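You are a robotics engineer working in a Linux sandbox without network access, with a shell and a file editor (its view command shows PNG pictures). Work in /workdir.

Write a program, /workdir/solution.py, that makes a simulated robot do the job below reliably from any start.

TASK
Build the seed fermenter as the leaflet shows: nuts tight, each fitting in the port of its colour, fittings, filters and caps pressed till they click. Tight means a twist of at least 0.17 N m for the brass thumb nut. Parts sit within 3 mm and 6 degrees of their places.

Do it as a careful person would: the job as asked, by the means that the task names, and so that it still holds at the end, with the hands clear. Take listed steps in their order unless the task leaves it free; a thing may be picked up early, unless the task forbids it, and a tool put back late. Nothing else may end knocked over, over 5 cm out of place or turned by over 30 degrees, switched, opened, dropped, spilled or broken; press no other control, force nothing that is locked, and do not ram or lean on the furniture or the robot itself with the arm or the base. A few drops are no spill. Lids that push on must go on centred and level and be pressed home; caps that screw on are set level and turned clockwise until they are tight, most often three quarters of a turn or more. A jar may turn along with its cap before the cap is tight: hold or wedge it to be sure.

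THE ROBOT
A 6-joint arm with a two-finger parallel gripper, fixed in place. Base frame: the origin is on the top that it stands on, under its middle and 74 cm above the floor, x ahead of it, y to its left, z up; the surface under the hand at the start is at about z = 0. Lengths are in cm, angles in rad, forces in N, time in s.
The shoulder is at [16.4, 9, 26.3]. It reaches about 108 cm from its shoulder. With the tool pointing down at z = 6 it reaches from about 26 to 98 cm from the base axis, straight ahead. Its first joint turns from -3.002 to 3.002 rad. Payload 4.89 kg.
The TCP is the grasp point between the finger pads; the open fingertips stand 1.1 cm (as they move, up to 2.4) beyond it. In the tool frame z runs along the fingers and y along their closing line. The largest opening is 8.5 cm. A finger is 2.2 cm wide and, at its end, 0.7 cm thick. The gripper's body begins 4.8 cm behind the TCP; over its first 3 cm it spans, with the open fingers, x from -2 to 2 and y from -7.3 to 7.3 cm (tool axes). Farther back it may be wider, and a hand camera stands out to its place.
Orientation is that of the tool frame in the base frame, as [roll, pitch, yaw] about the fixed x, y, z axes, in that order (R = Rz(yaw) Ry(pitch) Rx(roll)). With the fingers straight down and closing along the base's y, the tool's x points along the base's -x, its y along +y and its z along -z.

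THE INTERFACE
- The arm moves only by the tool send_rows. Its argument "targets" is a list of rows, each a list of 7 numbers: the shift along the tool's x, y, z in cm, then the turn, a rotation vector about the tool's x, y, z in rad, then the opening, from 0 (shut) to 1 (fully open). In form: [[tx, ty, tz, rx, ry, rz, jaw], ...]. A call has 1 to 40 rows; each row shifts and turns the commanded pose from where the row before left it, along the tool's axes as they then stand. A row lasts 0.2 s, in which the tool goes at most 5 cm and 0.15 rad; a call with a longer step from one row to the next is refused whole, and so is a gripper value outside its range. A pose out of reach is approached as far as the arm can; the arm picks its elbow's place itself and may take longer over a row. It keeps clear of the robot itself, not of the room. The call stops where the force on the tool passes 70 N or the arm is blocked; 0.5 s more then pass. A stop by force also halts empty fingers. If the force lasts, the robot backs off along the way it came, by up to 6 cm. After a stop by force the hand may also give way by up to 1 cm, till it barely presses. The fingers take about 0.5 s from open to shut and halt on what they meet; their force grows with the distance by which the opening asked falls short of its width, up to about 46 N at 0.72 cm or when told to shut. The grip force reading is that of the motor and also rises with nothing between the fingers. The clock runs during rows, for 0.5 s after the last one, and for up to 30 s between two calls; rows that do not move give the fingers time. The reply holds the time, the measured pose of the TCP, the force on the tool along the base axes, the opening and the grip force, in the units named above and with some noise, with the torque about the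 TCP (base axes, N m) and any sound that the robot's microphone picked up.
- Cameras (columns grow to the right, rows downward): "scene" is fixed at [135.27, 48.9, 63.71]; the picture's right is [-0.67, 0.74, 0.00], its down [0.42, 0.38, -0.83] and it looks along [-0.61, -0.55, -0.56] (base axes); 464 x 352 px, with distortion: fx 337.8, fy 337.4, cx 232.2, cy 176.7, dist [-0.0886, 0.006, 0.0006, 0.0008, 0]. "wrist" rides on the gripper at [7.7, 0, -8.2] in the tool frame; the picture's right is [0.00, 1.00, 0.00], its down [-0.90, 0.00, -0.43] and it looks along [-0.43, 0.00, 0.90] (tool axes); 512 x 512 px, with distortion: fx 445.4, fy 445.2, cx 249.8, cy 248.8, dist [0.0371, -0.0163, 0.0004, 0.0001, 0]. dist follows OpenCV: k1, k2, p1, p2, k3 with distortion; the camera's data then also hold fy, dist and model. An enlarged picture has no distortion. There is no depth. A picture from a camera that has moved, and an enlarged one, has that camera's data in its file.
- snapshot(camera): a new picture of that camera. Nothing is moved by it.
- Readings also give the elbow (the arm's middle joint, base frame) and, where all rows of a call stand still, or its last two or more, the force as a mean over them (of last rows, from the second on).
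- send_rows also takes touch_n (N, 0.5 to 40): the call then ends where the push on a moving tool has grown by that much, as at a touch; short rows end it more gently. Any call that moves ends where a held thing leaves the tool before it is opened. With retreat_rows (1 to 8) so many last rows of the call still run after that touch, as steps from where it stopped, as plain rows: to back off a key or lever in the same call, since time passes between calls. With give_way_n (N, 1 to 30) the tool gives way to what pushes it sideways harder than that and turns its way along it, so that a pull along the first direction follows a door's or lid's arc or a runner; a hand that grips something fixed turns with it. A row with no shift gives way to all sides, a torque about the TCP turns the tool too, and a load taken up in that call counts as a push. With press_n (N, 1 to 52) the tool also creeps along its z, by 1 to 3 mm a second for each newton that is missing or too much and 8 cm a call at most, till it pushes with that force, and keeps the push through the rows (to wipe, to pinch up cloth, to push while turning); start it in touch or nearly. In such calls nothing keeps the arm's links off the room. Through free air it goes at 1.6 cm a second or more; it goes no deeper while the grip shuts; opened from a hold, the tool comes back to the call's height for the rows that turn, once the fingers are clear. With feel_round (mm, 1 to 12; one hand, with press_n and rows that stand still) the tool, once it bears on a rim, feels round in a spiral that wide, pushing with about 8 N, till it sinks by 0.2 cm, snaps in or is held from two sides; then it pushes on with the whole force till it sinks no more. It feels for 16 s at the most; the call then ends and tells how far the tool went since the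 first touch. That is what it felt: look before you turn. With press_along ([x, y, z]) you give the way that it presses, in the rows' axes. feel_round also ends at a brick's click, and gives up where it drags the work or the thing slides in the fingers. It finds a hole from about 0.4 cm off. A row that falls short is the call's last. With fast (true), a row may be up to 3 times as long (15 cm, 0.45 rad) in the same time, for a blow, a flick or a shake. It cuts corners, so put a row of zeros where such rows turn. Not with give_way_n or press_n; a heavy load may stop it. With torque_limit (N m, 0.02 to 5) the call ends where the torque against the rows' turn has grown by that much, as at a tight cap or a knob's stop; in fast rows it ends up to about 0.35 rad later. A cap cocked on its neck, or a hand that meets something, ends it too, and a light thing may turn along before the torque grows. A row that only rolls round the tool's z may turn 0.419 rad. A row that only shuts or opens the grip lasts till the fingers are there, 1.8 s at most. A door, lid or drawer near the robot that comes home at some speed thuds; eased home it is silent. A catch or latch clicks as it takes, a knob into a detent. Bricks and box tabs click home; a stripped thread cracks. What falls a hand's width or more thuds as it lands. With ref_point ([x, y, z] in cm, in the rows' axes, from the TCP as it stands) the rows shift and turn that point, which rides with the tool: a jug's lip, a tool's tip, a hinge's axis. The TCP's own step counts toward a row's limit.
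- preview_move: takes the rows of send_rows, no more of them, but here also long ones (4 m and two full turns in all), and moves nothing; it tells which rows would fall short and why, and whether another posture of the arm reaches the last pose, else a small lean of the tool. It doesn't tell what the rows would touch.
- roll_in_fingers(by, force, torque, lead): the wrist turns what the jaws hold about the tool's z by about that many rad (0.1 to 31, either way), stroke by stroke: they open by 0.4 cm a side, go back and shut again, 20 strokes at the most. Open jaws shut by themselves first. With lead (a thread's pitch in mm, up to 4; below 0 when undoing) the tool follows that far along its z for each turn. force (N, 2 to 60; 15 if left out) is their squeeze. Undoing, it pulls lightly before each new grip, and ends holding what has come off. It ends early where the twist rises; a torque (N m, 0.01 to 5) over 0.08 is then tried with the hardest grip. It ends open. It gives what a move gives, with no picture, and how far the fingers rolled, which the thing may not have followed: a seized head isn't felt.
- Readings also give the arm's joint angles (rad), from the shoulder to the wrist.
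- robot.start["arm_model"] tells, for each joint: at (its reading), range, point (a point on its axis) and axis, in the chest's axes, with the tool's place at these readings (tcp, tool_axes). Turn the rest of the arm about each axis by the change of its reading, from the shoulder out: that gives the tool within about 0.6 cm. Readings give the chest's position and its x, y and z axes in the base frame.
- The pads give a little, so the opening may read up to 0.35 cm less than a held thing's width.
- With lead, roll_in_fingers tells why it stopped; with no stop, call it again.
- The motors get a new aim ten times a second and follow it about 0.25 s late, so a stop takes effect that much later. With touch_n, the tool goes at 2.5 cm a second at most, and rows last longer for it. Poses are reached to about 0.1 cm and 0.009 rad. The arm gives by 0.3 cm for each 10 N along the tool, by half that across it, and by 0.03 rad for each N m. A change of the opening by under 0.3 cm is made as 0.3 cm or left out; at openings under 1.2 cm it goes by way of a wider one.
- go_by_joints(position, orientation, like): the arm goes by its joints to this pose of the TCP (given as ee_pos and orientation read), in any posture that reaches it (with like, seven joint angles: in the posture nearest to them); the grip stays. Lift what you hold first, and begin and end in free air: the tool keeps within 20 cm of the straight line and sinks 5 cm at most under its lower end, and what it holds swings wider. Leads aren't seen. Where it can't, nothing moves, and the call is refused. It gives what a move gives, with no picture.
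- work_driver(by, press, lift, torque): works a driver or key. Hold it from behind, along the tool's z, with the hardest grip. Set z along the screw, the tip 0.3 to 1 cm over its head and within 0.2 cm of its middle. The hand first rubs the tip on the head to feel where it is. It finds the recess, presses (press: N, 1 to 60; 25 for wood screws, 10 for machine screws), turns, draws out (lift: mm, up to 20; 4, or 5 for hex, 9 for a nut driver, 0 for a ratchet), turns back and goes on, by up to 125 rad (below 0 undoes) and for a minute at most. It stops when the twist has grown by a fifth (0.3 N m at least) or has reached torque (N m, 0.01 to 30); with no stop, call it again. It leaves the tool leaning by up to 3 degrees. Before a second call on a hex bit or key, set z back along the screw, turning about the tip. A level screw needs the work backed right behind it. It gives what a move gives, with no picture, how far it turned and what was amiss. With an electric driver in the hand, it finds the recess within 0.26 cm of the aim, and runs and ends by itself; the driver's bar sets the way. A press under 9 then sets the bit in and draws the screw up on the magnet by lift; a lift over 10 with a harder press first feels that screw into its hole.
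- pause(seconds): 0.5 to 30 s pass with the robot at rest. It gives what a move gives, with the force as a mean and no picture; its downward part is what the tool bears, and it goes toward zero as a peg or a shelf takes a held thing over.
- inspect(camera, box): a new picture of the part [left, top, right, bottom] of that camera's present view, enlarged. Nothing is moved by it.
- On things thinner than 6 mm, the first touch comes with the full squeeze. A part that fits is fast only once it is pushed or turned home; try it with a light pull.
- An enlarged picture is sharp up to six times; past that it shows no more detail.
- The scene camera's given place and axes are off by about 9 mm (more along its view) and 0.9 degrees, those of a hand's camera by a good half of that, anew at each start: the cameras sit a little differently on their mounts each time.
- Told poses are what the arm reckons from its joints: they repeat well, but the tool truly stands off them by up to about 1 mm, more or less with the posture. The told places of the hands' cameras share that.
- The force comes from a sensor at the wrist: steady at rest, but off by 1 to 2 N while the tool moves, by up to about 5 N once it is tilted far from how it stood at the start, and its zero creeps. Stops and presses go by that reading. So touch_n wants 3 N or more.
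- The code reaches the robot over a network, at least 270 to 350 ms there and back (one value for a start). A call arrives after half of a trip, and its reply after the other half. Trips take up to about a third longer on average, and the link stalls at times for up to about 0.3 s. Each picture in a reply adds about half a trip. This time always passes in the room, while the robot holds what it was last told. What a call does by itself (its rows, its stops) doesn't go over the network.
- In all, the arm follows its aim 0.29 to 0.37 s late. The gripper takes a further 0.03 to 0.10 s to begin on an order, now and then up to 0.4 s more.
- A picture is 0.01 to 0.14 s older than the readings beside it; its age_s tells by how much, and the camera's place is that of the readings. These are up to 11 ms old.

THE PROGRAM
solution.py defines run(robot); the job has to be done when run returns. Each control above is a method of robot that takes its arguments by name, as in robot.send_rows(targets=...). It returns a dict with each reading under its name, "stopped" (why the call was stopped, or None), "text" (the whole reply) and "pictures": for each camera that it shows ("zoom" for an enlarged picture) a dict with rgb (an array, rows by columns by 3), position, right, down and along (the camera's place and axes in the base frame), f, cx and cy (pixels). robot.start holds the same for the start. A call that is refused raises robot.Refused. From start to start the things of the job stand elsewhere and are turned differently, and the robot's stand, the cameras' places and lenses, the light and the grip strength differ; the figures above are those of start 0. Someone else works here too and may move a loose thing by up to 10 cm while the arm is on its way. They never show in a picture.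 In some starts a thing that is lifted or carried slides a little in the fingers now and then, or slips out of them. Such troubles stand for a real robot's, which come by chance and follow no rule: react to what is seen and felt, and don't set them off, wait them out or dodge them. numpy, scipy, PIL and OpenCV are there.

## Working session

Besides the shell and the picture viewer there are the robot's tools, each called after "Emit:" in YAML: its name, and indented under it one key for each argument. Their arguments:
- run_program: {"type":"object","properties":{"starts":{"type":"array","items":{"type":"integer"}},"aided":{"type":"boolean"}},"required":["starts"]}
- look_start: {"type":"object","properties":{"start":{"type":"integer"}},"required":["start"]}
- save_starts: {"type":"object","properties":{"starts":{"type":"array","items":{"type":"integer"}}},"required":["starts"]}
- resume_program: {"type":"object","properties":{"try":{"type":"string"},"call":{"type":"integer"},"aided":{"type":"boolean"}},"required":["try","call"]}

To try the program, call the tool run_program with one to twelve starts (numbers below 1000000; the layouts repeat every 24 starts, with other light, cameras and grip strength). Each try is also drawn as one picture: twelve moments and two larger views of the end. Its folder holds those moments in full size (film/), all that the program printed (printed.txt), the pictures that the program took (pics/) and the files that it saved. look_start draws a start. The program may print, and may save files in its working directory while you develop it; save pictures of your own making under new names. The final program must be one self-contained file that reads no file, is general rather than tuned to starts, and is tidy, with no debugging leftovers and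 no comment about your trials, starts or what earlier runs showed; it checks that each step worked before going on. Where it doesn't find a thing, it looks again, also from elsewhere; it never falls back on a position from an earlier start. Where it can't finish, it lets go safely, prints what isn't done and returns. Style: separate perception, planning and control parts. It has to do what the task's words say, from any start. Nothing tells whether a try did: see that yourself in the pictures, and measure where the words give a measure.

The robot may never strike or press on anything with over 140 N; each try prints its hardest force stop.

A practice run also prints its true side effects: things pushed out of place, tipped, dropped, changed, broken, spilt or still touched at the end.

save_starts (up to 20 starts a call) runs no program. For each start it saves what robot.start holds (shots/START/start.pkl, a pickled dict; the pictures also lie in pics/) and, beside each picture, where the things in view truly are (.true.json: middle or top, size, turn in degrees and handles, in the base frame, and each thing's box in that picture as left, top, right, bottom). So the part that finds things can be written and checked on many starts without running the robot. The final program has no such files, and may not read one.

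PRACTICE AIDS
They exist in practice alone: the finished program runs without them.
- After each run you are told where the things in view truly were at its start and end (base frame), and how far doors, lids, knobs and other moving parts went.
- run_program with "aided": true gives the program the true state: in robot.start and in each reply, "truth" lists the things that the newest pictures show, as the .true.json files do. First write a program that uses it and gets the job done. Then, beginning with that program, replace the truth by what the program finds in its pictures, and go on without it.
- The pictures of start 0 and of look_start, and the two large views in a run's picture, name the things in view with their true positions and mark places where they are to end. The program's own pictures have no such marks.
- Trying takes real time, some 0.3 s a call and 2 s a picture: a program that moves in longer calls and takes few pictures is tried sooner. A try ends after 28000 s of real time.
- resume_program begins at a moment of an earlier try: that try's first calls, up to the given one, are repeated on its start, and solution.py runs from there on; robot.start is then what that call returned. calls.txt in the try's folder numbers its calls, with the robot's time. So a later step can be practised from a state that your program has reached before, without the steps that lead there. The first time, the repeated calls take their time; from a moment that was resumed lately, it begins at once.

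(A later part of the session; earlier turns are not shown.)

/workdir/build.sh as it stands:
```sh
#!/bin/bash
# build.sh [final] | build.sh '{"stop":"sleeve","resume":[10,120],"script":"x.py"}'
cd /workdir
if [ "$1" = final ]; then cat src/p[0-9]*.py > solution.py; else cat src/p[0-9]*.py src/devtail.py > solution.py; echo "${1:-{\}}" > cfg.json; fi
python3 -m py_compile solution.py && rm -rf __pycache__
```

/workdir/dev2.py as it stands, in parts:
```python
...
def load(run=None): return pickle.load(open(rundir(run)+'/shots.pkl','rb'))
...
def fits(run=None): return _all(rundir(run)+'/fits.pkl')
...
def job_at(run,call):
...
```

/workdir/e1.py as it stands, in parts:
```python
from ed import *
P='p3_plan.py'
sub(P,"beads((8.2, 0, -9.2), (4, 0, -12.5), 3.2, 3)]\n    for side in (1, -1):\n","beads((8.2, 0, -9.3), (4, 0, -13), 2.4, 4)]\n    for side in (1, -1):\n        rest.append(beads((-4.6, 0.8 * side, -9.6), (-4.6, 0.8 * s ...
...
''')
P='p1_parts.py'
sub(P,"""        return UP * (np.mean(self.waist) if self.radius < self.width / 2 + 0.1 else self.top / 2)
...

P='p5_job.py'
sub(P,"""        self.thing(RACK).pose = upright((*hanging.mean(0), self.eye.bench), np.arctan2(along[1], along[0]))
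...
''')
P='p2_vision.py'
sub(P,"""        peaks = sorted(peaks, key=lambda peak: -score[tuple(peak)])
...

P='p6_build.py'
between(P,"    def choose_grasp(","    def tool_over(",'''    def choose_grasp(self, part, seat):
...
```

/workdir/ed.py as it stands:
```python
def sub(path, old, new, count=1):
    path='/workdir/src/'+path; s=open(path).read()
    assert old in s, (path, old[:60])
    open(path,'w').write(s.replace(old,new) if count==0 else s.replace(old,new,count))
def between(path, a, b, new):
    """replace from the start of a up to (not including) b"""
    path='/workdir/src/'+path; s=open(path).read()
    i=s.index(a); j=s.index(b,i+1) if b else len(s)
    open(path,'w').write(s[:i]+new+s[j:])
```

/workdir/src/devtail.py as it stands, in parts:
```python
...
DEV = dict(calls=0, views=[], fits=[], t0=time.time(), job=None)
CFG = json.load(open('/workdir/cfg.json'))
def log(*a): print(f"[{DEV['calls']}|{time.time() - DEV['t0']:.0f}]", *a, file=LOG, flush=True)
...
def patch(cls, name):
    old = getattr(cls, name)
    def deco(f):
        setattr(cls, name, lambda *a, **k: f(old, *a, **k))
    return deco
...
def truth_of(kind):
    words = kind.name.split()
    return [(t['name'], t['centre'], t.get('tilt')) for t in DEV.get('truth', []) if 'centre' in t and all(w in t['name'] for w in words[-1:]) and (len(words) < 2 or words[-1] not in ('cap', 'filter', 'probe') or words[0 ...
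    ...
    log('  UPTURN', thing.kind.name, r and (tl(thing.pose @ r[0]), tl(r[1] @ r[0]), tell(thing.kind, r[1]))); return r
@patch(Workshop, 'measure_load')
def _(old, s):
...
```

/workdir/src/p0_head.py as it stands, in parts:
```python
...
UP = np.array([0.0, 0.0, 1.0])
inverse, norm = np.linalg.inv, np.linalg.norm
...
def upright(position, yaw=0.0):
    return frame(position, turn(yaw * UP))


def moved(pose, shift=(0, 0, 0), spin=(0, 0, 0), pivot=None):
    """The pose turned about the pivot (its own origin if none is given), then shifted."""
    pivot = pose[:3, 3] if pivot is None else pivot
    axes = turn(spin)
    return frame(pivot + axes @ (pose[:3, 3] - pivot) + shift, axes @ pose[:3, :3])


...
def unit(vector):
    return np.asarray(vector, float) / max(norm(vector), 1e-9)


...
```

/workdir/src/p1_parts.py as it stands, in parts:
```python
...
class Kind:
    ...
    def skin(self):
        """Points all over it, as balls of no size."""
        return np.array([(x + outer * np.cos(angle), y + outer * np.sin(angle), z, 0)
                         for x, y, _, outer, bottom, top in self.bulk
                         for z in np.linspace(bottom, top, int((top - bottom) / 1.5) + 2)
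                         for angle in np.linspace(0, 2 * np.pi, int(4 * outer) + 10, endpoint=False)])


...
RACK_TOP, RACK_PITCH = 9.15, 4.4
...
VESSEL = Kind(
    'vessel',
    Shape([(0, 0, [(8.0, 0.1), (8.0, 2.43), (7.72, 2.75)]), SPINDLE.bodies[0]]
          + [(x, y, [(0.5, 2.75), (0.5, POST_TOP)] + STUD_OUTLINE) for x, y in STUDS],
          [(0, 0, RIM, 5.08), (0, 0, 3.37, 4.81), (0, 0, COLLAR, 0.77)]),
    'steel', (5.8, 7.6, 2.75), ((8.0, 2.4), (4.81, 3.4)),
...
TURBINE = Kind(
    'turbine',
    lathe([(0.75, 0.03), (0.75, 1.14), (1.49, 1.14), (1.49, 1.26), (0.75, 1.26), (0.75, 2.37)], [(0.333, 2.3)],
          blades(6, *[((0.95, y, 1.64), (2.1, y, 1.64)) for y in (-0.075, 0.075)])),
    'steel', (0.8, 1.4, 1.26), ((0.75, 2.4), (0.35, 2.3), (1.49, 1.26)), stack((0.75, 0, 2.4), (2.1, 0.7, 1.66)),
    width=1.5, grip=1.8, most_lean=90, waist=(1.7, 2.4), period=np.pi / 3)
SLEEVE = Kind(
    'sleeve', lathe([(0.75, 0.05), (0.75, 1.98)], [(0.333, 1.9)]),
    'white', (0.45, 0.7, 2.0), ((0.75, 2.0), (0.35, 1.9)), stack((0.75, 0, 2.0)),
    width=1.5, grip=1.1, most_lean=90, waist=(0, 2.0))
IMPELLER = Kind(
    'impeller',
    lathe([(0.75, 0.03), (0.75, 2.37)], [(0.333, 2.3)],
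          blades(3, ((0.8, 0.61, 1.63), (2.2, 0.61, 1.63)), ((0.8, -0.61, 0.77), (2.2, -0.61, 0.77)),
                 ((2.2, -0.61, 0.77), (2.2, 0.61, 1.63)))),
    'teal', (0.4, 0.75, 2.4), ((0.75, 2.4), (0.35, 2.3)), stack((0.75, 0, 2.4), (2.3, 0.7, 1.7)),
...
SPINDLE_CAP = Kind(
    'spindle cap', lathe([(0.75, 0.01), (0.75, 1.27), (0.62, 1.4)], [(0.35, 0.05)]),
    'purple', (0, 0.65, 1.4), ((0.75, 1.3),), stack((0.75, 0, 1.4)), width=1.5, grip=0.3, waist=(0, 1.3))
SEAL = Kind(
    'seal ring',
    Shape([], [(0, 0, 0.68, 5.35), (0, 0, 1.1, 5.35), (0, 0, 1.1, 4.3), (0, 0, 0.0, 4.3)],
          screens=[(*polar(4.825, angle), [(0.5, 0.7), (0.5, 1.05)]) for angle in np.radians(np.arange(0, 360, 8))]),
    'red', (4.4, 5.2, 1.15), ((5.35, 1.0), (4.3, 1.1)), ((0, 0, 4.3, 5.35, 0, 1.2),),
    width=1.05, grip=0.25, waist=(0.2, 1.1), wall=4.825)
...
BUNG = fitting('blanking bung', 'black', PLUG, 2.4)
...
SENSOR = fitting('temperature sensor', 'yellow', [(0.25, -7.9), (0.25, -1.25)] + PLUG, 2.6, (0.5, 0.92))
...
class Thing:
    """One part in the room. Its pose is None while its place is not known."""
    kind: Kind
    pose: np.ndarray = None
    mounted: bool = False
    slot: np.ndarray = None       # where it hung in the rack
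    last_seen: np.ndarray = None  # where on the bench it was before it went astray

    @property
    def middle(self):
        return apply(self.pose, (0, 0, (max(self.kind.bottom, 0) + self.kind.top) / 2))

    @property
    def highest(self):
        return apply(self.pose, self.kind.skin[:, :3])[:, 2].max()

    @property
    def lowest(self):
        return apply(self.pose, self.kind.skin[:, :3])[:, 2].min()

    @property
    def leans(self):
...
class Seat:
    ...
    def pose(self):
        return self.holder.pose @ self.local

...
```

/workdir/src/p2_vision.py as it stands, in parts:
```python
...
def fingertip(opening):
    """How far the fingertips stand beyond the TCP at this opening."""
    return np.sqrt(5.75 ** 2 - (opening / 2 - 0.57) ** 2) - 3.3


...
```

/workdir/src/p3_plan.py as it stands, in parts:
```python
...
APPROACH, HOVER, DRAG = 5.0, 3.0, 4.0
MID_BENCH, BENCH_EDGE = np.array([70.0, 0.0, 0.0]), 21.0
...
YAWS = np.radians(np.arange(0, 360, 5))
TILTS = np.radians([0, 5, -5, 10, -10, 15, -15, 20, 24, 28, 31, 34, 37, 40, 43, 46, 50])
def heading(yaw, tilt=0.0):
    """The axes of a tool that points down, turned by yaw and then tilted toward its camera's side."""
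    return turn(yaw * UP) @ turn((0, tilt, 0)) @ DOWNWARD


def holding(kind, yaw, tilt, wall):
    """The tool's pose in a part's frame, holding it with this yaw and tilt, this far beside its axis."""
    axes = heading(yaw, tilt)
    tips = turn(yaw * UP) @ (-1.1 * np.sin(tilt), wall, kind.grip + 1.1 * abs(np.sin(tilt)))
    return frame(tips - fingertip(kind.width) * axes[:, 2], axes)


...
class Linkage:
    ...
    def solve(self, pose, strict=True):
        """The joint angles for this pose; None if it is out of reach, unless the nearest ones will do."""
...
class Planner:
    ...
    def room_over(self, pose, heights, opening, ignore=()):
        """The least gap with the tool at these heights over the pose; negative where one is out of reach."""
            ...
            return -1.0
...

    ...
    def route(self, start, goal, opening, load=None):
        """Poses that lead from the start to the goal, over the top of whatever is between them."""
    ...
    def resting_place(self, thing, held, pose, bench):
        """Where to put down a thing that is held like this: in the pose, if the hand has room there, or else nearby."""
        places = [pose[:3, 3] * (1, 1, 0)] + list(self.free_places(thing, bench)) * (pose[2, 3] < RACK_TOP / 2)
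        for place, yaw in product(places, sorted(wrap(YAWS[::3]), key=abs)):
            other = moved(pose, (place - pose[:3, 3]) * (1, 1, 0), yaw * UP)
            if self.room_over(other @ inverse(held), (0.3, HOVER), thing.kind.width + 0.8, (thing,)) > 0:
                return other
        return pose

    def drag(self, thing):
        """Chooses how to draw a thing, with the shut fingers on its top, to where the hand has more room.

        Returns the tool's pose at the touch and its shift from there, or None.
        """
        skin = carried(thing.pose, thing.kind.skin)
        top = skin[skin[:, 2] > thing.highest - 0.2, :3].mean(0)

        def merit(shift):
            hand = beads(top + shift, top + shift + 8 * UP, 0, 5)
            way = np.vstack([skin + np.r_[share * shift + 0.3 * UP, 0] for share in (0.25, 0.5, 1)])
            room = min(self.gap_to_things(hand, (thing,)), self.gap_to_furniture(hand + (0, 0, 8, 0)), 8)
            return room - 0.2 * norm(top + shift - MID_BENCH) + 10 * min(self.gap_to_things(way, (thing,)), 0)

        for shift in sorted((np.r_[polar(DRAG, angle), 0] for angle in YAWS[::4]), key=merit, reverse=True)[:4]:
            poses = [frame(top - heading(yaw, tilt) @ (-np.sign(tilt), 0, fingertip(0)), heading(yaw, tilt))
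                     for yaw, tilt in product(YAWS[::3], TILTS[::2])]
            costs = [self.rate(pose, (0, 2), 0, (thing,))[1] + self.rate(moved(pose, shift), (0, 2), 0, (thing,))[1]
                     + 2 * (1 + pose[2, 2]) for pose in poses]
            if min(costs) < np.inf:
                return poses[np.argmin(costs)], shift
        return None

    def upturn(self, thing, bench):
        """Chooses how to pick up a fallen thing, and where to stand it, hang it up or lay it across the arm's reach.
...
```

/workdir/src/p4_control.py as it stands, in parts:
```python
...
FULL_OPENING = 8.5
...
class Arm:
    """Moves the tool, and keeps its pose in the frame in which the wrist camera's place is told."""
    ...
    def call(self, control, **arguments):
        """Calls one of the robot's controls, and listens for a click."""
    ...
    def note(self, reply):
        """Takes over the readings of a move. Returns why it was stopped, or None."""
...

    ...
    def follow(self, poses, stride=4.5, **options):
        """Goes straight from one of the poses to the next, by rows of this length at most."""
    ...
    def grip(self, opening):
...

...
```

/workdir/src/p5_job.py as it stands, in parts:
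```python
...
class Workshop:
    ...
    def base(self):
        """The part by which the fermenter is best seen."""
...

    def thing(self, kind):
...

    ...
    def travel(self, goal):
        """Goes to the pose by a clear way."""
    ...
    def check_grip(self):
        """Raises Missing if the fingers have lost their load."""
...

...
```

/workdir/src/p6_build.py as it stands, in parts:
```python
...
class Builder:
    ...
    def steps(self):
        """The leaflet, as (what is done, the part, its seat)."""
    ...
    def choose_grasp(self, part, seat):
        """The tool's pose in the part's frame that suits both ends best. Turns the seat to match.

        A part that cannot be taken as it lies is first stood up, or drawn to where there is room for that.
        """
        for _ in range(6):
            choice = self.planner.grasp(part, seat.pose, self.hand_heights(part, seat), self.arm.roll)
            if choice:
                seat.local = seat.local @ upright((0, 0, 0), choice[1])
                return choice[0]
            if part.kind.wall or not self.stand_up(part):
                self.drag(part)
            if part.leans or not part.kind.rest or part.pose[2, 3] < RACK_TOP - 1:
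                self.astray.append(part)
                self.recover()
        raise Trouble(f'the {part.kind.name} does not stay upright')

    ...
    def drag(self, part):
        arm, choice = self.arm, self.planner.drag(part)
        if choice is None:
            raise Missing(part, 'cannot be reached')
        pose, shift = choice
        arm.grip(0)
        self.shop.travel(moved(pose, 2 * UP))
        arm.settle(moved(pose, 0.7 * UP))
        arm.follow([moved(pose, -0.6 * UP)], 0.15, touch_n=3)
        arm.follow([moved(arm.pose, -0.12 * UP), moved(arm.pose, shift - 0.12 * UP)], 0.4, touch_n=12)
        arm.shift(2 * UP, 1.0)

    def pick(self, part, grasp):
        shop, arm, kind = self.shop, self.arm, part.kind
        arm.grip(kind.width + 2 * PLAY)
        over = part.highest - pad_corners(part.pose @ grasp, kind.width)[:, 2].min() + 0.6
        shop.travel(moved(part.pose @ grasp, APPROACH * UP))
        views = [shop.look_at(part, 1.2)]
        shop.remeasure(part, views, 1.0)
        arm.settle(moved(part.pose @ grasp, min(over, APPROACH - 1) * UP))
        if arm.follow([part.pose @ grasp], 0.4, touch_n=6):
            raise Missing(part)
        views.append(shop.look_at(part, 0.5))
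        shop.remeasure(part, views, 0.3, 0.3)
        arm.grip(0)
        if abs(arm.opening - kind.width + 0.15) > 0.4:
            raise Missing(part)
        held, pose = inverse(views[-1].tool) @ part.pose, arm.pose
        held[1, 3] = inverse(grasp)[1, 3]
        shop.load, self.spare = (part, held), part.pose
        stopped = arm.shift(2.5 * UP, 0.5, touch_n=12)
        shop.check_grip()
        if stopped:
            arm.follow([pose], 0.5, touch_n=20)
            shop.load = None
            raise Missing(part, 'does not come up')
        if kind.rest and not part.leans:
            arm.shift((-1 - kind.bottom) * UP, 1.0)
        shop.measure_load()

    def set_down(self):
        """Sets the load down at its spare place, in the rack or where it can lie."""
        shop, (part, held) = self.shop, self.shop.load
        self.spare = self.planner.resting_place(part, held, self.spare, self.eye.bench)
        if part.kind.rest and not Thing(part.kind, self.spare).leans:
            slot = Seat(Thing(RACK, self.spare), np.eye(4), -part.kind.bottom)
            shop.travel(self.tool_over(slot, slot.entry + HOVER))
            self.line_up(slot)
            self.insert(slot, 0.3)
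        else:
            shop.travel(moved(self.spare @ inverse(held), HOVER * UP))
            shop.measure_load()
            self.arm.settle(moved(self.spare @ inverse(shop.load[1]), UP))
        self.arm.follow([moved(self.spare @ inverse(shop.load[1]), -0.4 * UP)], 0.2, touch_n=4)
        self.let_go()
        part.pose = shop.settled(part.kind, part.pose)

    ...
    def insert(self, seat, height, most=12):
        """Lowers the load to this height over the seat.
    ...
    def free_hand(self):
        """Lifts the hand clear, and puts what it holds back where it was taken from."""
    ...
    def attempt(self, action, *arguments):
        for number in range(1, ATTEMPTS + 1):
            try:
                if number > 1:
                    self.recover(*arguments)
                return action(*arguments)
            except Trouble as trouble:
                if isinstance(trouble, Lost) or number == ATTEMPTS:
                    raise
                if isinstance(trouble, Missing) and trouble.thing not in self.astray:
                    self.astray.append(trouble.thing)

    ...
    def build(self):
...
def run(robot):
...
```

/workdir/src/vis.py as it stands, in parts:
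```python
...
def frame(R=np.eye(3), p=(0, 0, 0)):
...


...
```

```bash
cd /workdir; cat > e2.py <<'E'
from ed import *
P1,P2,P3,P4,P5,P6='p1_parts.py','p2_vision.py','p3_plan.py','p4_control.py','p5_job.py','p6_build.py'
sub(P1,"""    @property
    def shape(self):""","""    @property
    def hangs(self):
        return bool(self.kind.rest) and not self.leans and abs(self.pose[2, 3] - RACK_TOP) < 1

    @property
    def shape(self):""")
sub(P6,"if part.leans or not part.kind.rest or part.pose[2, 3] < RACK_TOP - 1:","if not part.hangs:")
sub(P6,"arm, choice = self.arm, self.planner.drag(part)","arm, choice = self.arm, None if part.hangs else self.planner.drag(part)")
sub(P6,"if kind.rest and not part.leans:","if part.hangs:")
sub(P6,"if part.kind.rest and not Thing(part.kind, self.spare).leans:","if Thing(part.kind, self.spare).hangs:")
sub(P3,"* (pose[2, 3] < RACK_TOP / 2)","* (not Thing(thing.kind, pose).hangs)")
sub(P3,"""        top = skin[skin[:, 2] > thing.highest - 0.2, :3].mean(0)
""","""        top = skin[skin[:, 2] > thing.highest - 0.2, :3].mean(0)
        top += thing.kind.wall * unit((MID_BENCH - top) * (1, 1, 0)) * (not thing.leans)
""")
sub(P6,"""        except Trouble as trouble:
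            left =""","""        except (Trouble, ArithmeticError, ValueError, cv2.error) as trouble:
            left =""")
sub('devtail.py',"@patch(Workshop, 'measure_load')","""@patch(Planner, 'drag')
def _(old, s, thing):
    t = time.time(); r = old(s, thing); log('  DRAG', thing.kind.name, r and (r[0][:3, 3], r[0][:3, 2], r[1]), '%.0fs' % (time.time() - t)); return r
@patch(Workshop, 'measure_load')""")
E
python3 e2.py; grep -n "part.hangs:" -B8 -A3 src/p6_build.py | sed -n 14,40p
cat > x5.py <<'E'
# full build (without running the nuts down) in which each part is dropped once on its way
shop, arm, eye, P = job.shop, job.arm, job.eye, job.planner
def main(job=job, shop=shop, arm=arm, P=P):
    rng = np.random.default_rng(CFG.get('seed', 0)); armed = set(); travel = shop.travel
    def dropping(goal):
        if shop.load and shop.load[0] in armed:
            part, held = shop.load; armed.discard(part)
            path = P.route(arm.pose, goal, arm.opening, shop.load)
            ks = [i for i, p in enumerate(path) if i >= 1 and (part.kind not in (TURBINE, SLEEVE, IMPELLER, SPINDLE_CAP) or norm((p - shop.thing(VESSEL).pose)[:2, 3]) > 8)] or [1]
            k = ks[int(len(ks) * rng.uniform(0.1, 1))]
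            def send(rows, **o):
                rows = list(rows)
                while len(rows) > 40: Arm.send(arm, rows[:20]); rows = rows[20:]
                return arm.note(arm.call('send_rows', targets=[[*map(float, r), 0.0 if i < len(rows) - 2 else 0.6] for i, r in enumerate(rows)]))
            arm.send = send; arm.follow(path[:k + 1]); del arm.send
            log('DROPPED', part.kind.name, (arm.pose @ held)[:3, 3].round(1), '%d/%d' % (k, len(path))); arm.grip(0); shop.check_grip()
        return travel(goal)
    shop.travel = dropping
    job.attempt(job.prepare); failed = set()
    for action, part, seat in job.steps():
        if action in (job.run_down, job.tighten) or seat.holder in failed or (failed and part.kind in (SLEEVE, IMPELLER, SPINDLE_CAP)):
            DEV['step'] += 1
            if action not in (job.run_down, job.tighten): failed.add(part)
            continue
        if rng.uniform() < CFG.get('share', {}).get(part.kind.name, 1): armed.add(part)
        try: job.attempt(action, part, seat); log('DONE', part.kind.name)
        except Trouble as t:
            log('FAILED', part.kind.name, t, truth_of(part.kind)); failed.add(part)
            try: job.free_hand()
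            except Trouble: shop.load = None
            job.astray.clear(); arm.grip(FULL_OPENING)
            if shop.base.pose is None: return
main()
E
SH='"share":{"head plate":0.4}'; ./build.sh '{"1":{"script":"x5.py","seed":1,'$SH'},"2":{"script":"x5.py","seed":2,'$SH'},"3":{"script":"x5.py","seed":3,'$SH'},"5":{"script":"x5.py","seed":5,'$SH'},"7":{"script":"x5.py","seed":7,'$SH'},"9":{"script":"x5.py","seed":9,'$SH'}}'; cat cfg.json
cat > /tmp/t.py <<'E'
import sys; sys.path.insert(0,'/workdir')
from dev2 import *
job=job_at((27,3),130); P=job.planner; th=job.shop.thing(SENSOR)
F=[f for f in fits((27,3)) if f['name']=='temperature sensor' and max(f['views'])<=236 and len(f['views'])==3]; th.pose=F[-1]['pose']
for _ in range(2):
    t=time.time(); g,goal=P.upturn(th,0); print(goal[:3,3],goal[:3,2],time.time()-t); th.pose=goal
job=job_at((27,5),int(sorted(glob.glob('/workdir/runs/027_start5/ck*'))[2][-8:-4])); P=job.planner; th=job.shop.thing(BUNG)
th.pose=[f for f in fits((27,5)) if f['name']=='blanking bung' and len(f['views'])==3][-1]['pose']; print(th.pose[:3,2:].T,job.shop.thing(VESSEL).pose[:3,3])
t=time.time(); r=P.drag(th); print(r,time.time()-t)
th=job.shop.thing(SEAL); th.pose=upright((117,2,0)); print(P.drag(th))
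print(P.resting_place(th,inverse(moved(holding(SEAL,0,0.6,4.825),spin=(0.45,0,0))),upright((110,0,0)),0))
E
python3 /tmp/t.py
```

```text
110-        held[1, 3] = inverse(grasp)[1, 3]
111-        shop.load, self.spare = (part, held), part.pose
112-        stopped = arm.shift(2.5 * UP, 0.5, touch_n=12)
113-        shop.check_grip()
114-        if stopped:
115-            arm.follow([pose], 0.5, touch_n=20)
116-            shop.load = None
117-            raise Missing(part, 'does not come up')
118:        if part.hangs:
119-            arm.shift((-1 - kind.bottom) * UP, 1.0)
120-        shop.measure_load()
121-
{"1":{"script":"x5.py","seed":1,"share":{"head
[82.875  9.35   0.843] [0.866 0.5   0.027] 0.26117753982543945
[ 35.278 -10.078   9.161] [ 0. -0.  1.] 0.23458051681518555
[[ 0.018 -0.999  0.05 ]
 [79.45   0.374  0.81 ]] [70.085 -5.154  0.021]
(array([[-0.   , -1.   , -0.   , 79.469],
       [-0.799,  0.   , -0.602, -0.297],
       [ 0.602,  0.   , -0.799,  4.215],
       [ 0.   ,  0.   ,  0.   ,  1.   ]]), array([-0.695,  3.939,  0.   ])) 0.6350488662719727
None
[[ 0.5    0.866  0.    94.   ]
 [-0.866  0.5    0.    10.   ]
 [ 0.     0.     1.     0.   ]
 [ 0.     0.     0.     1.   ]]
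```

```bash
cd /workdir; python3 - <<'E'
from ed import *
sub('p3_plan.py',"product(YAWS[::3], TILTS[::2])]","product(YAWS[::3], np.radians(np.arange(-24, 70, 8)))]")
E
python3 /tmp/t.py | tail -9; python3 - <<'E'
import json,subprocess
cfg={str(s):dict(script='x5.py',seed=s,share={'head plate':0.4}) for s in (1,2,3,5,7,9)}
subprocess.run(['./build.sh',json.dumps(cfg)])
E
cat cfg.json; rm -f runs/027_*/views.pkl; df -h /workdir | tail -1
```

```text
(array([[ 0.   ,  1.   , -0.   , 79.469],
       [ 0.914, -0.   , -0.407, -0.884],
       [-0.407,  0.   , -0.914,  4.298],
       [ 0.   ,  0.   ,  0.   ,  1.   ]]), array([-0.695,  3.939,  0.   ])) 0.8225326538085938
None
[[ 0.5    0.866  0.    94.   ]
 [-0.866  0.5    0.    10.   ]
 [ 0.     0.     1.     0.   ]
 [ 0.     0.     0.     1.   ]]
{"1": {"script": "x5.py", "seed": 1, "share": {"head plate": 0.4}}, "2": {"script": "x5.py", "seed": 2, "share": {"head plate": 0.4}}, "3": {"script": "x5.py", "seed": 3, "share": {"head plate": 0.4}}, "5": {"script": "x5.py", "seed": 5, "share": {"head plate": 0.4}}, "7": {"script": "x5.py", "seed": 7, "share": {"head plate": 0.4}}, "9": {"script": "x5.py", "seed": 9, "share": {"head plate": 0.4}}}
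/dev/vda        252G  3.3G   78G   4% /
```

```bash
cd /workdir; cat > /tmp/t.py <<'E'
import sys; sys.path.insert(0,'/workdir')
from dev2 import *
job=job_at((27,3),130); P=job.planner
for t in job.shop.things:
    if t.kind is SEAL: th=t; t.pose=upright((117,2,0))
print(P.linkage.base)
for tilt in (40,48,56,64,70):
    best=[]
    for yaw in YAWS[::3]:
        h=heading(yaw,np.radians(tilt))
        for x in np.arange(118,100,-0.5):
            pose=frame(np.array([x,2,1.2])-h@(-1,0,fingertip(0)),h)
            if P.linkage.solve(pose) is not None and P.linkage.solve(moved(pose,2*UP)) is not None: best.append((x,round(np.degrees(yaw)),round(P.room_over(pose,(0,2),0,(th,)),2))); break
    print(tilt,sorted(best)[-4:])
E
python3 /tmp/t.py
```

```text
[ 6.   0.  26.3]
40 [(np.float64(109.0), 150, np.float64(-1.71)), (np.float64(110.0), 210, np.float64(1.37)), (np.float64(111.0), 165, np.float64(-0.39)), (np.float64(111.5), 195, np.float64(-0.34))]
48 [(np.float64(109.0), 225, np.float64(-1.9)), (np.float64(110.0), 150, np.float64(-4.18)), (np.float64(111.5), 210, np.float64(0.16)), (np.float64(112.5), 195, np.float64(-2.11))]
56 [(np.float64(109.5), 225, np.float64(-5.09)), (np.float64(110.5), 150, np.float64(-4.36)), (np.float64(111.5), 210, np.float64(-2.73)), (np.float64(113.0), 195, np.float64(-2.12))]
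64 [(np.float64(108.5), 225, np.float64(-8.29)), (np.float64(109.5), 150, np.float64(-4.53)), (np.float64(111.0), 210, np.float64(-5.65)), (np.float64(113.0), 195, np.float64(-1.68))]
70 [(np.float64(107.5), 225, np.float64(-10.75)), (np.float64(108.5), 150, np.float64(-4.61)), (np.float64(110.0), 210, np.float64(-7.82)), (np.float64(112.0), 195, np.float64(-4.66))]
```

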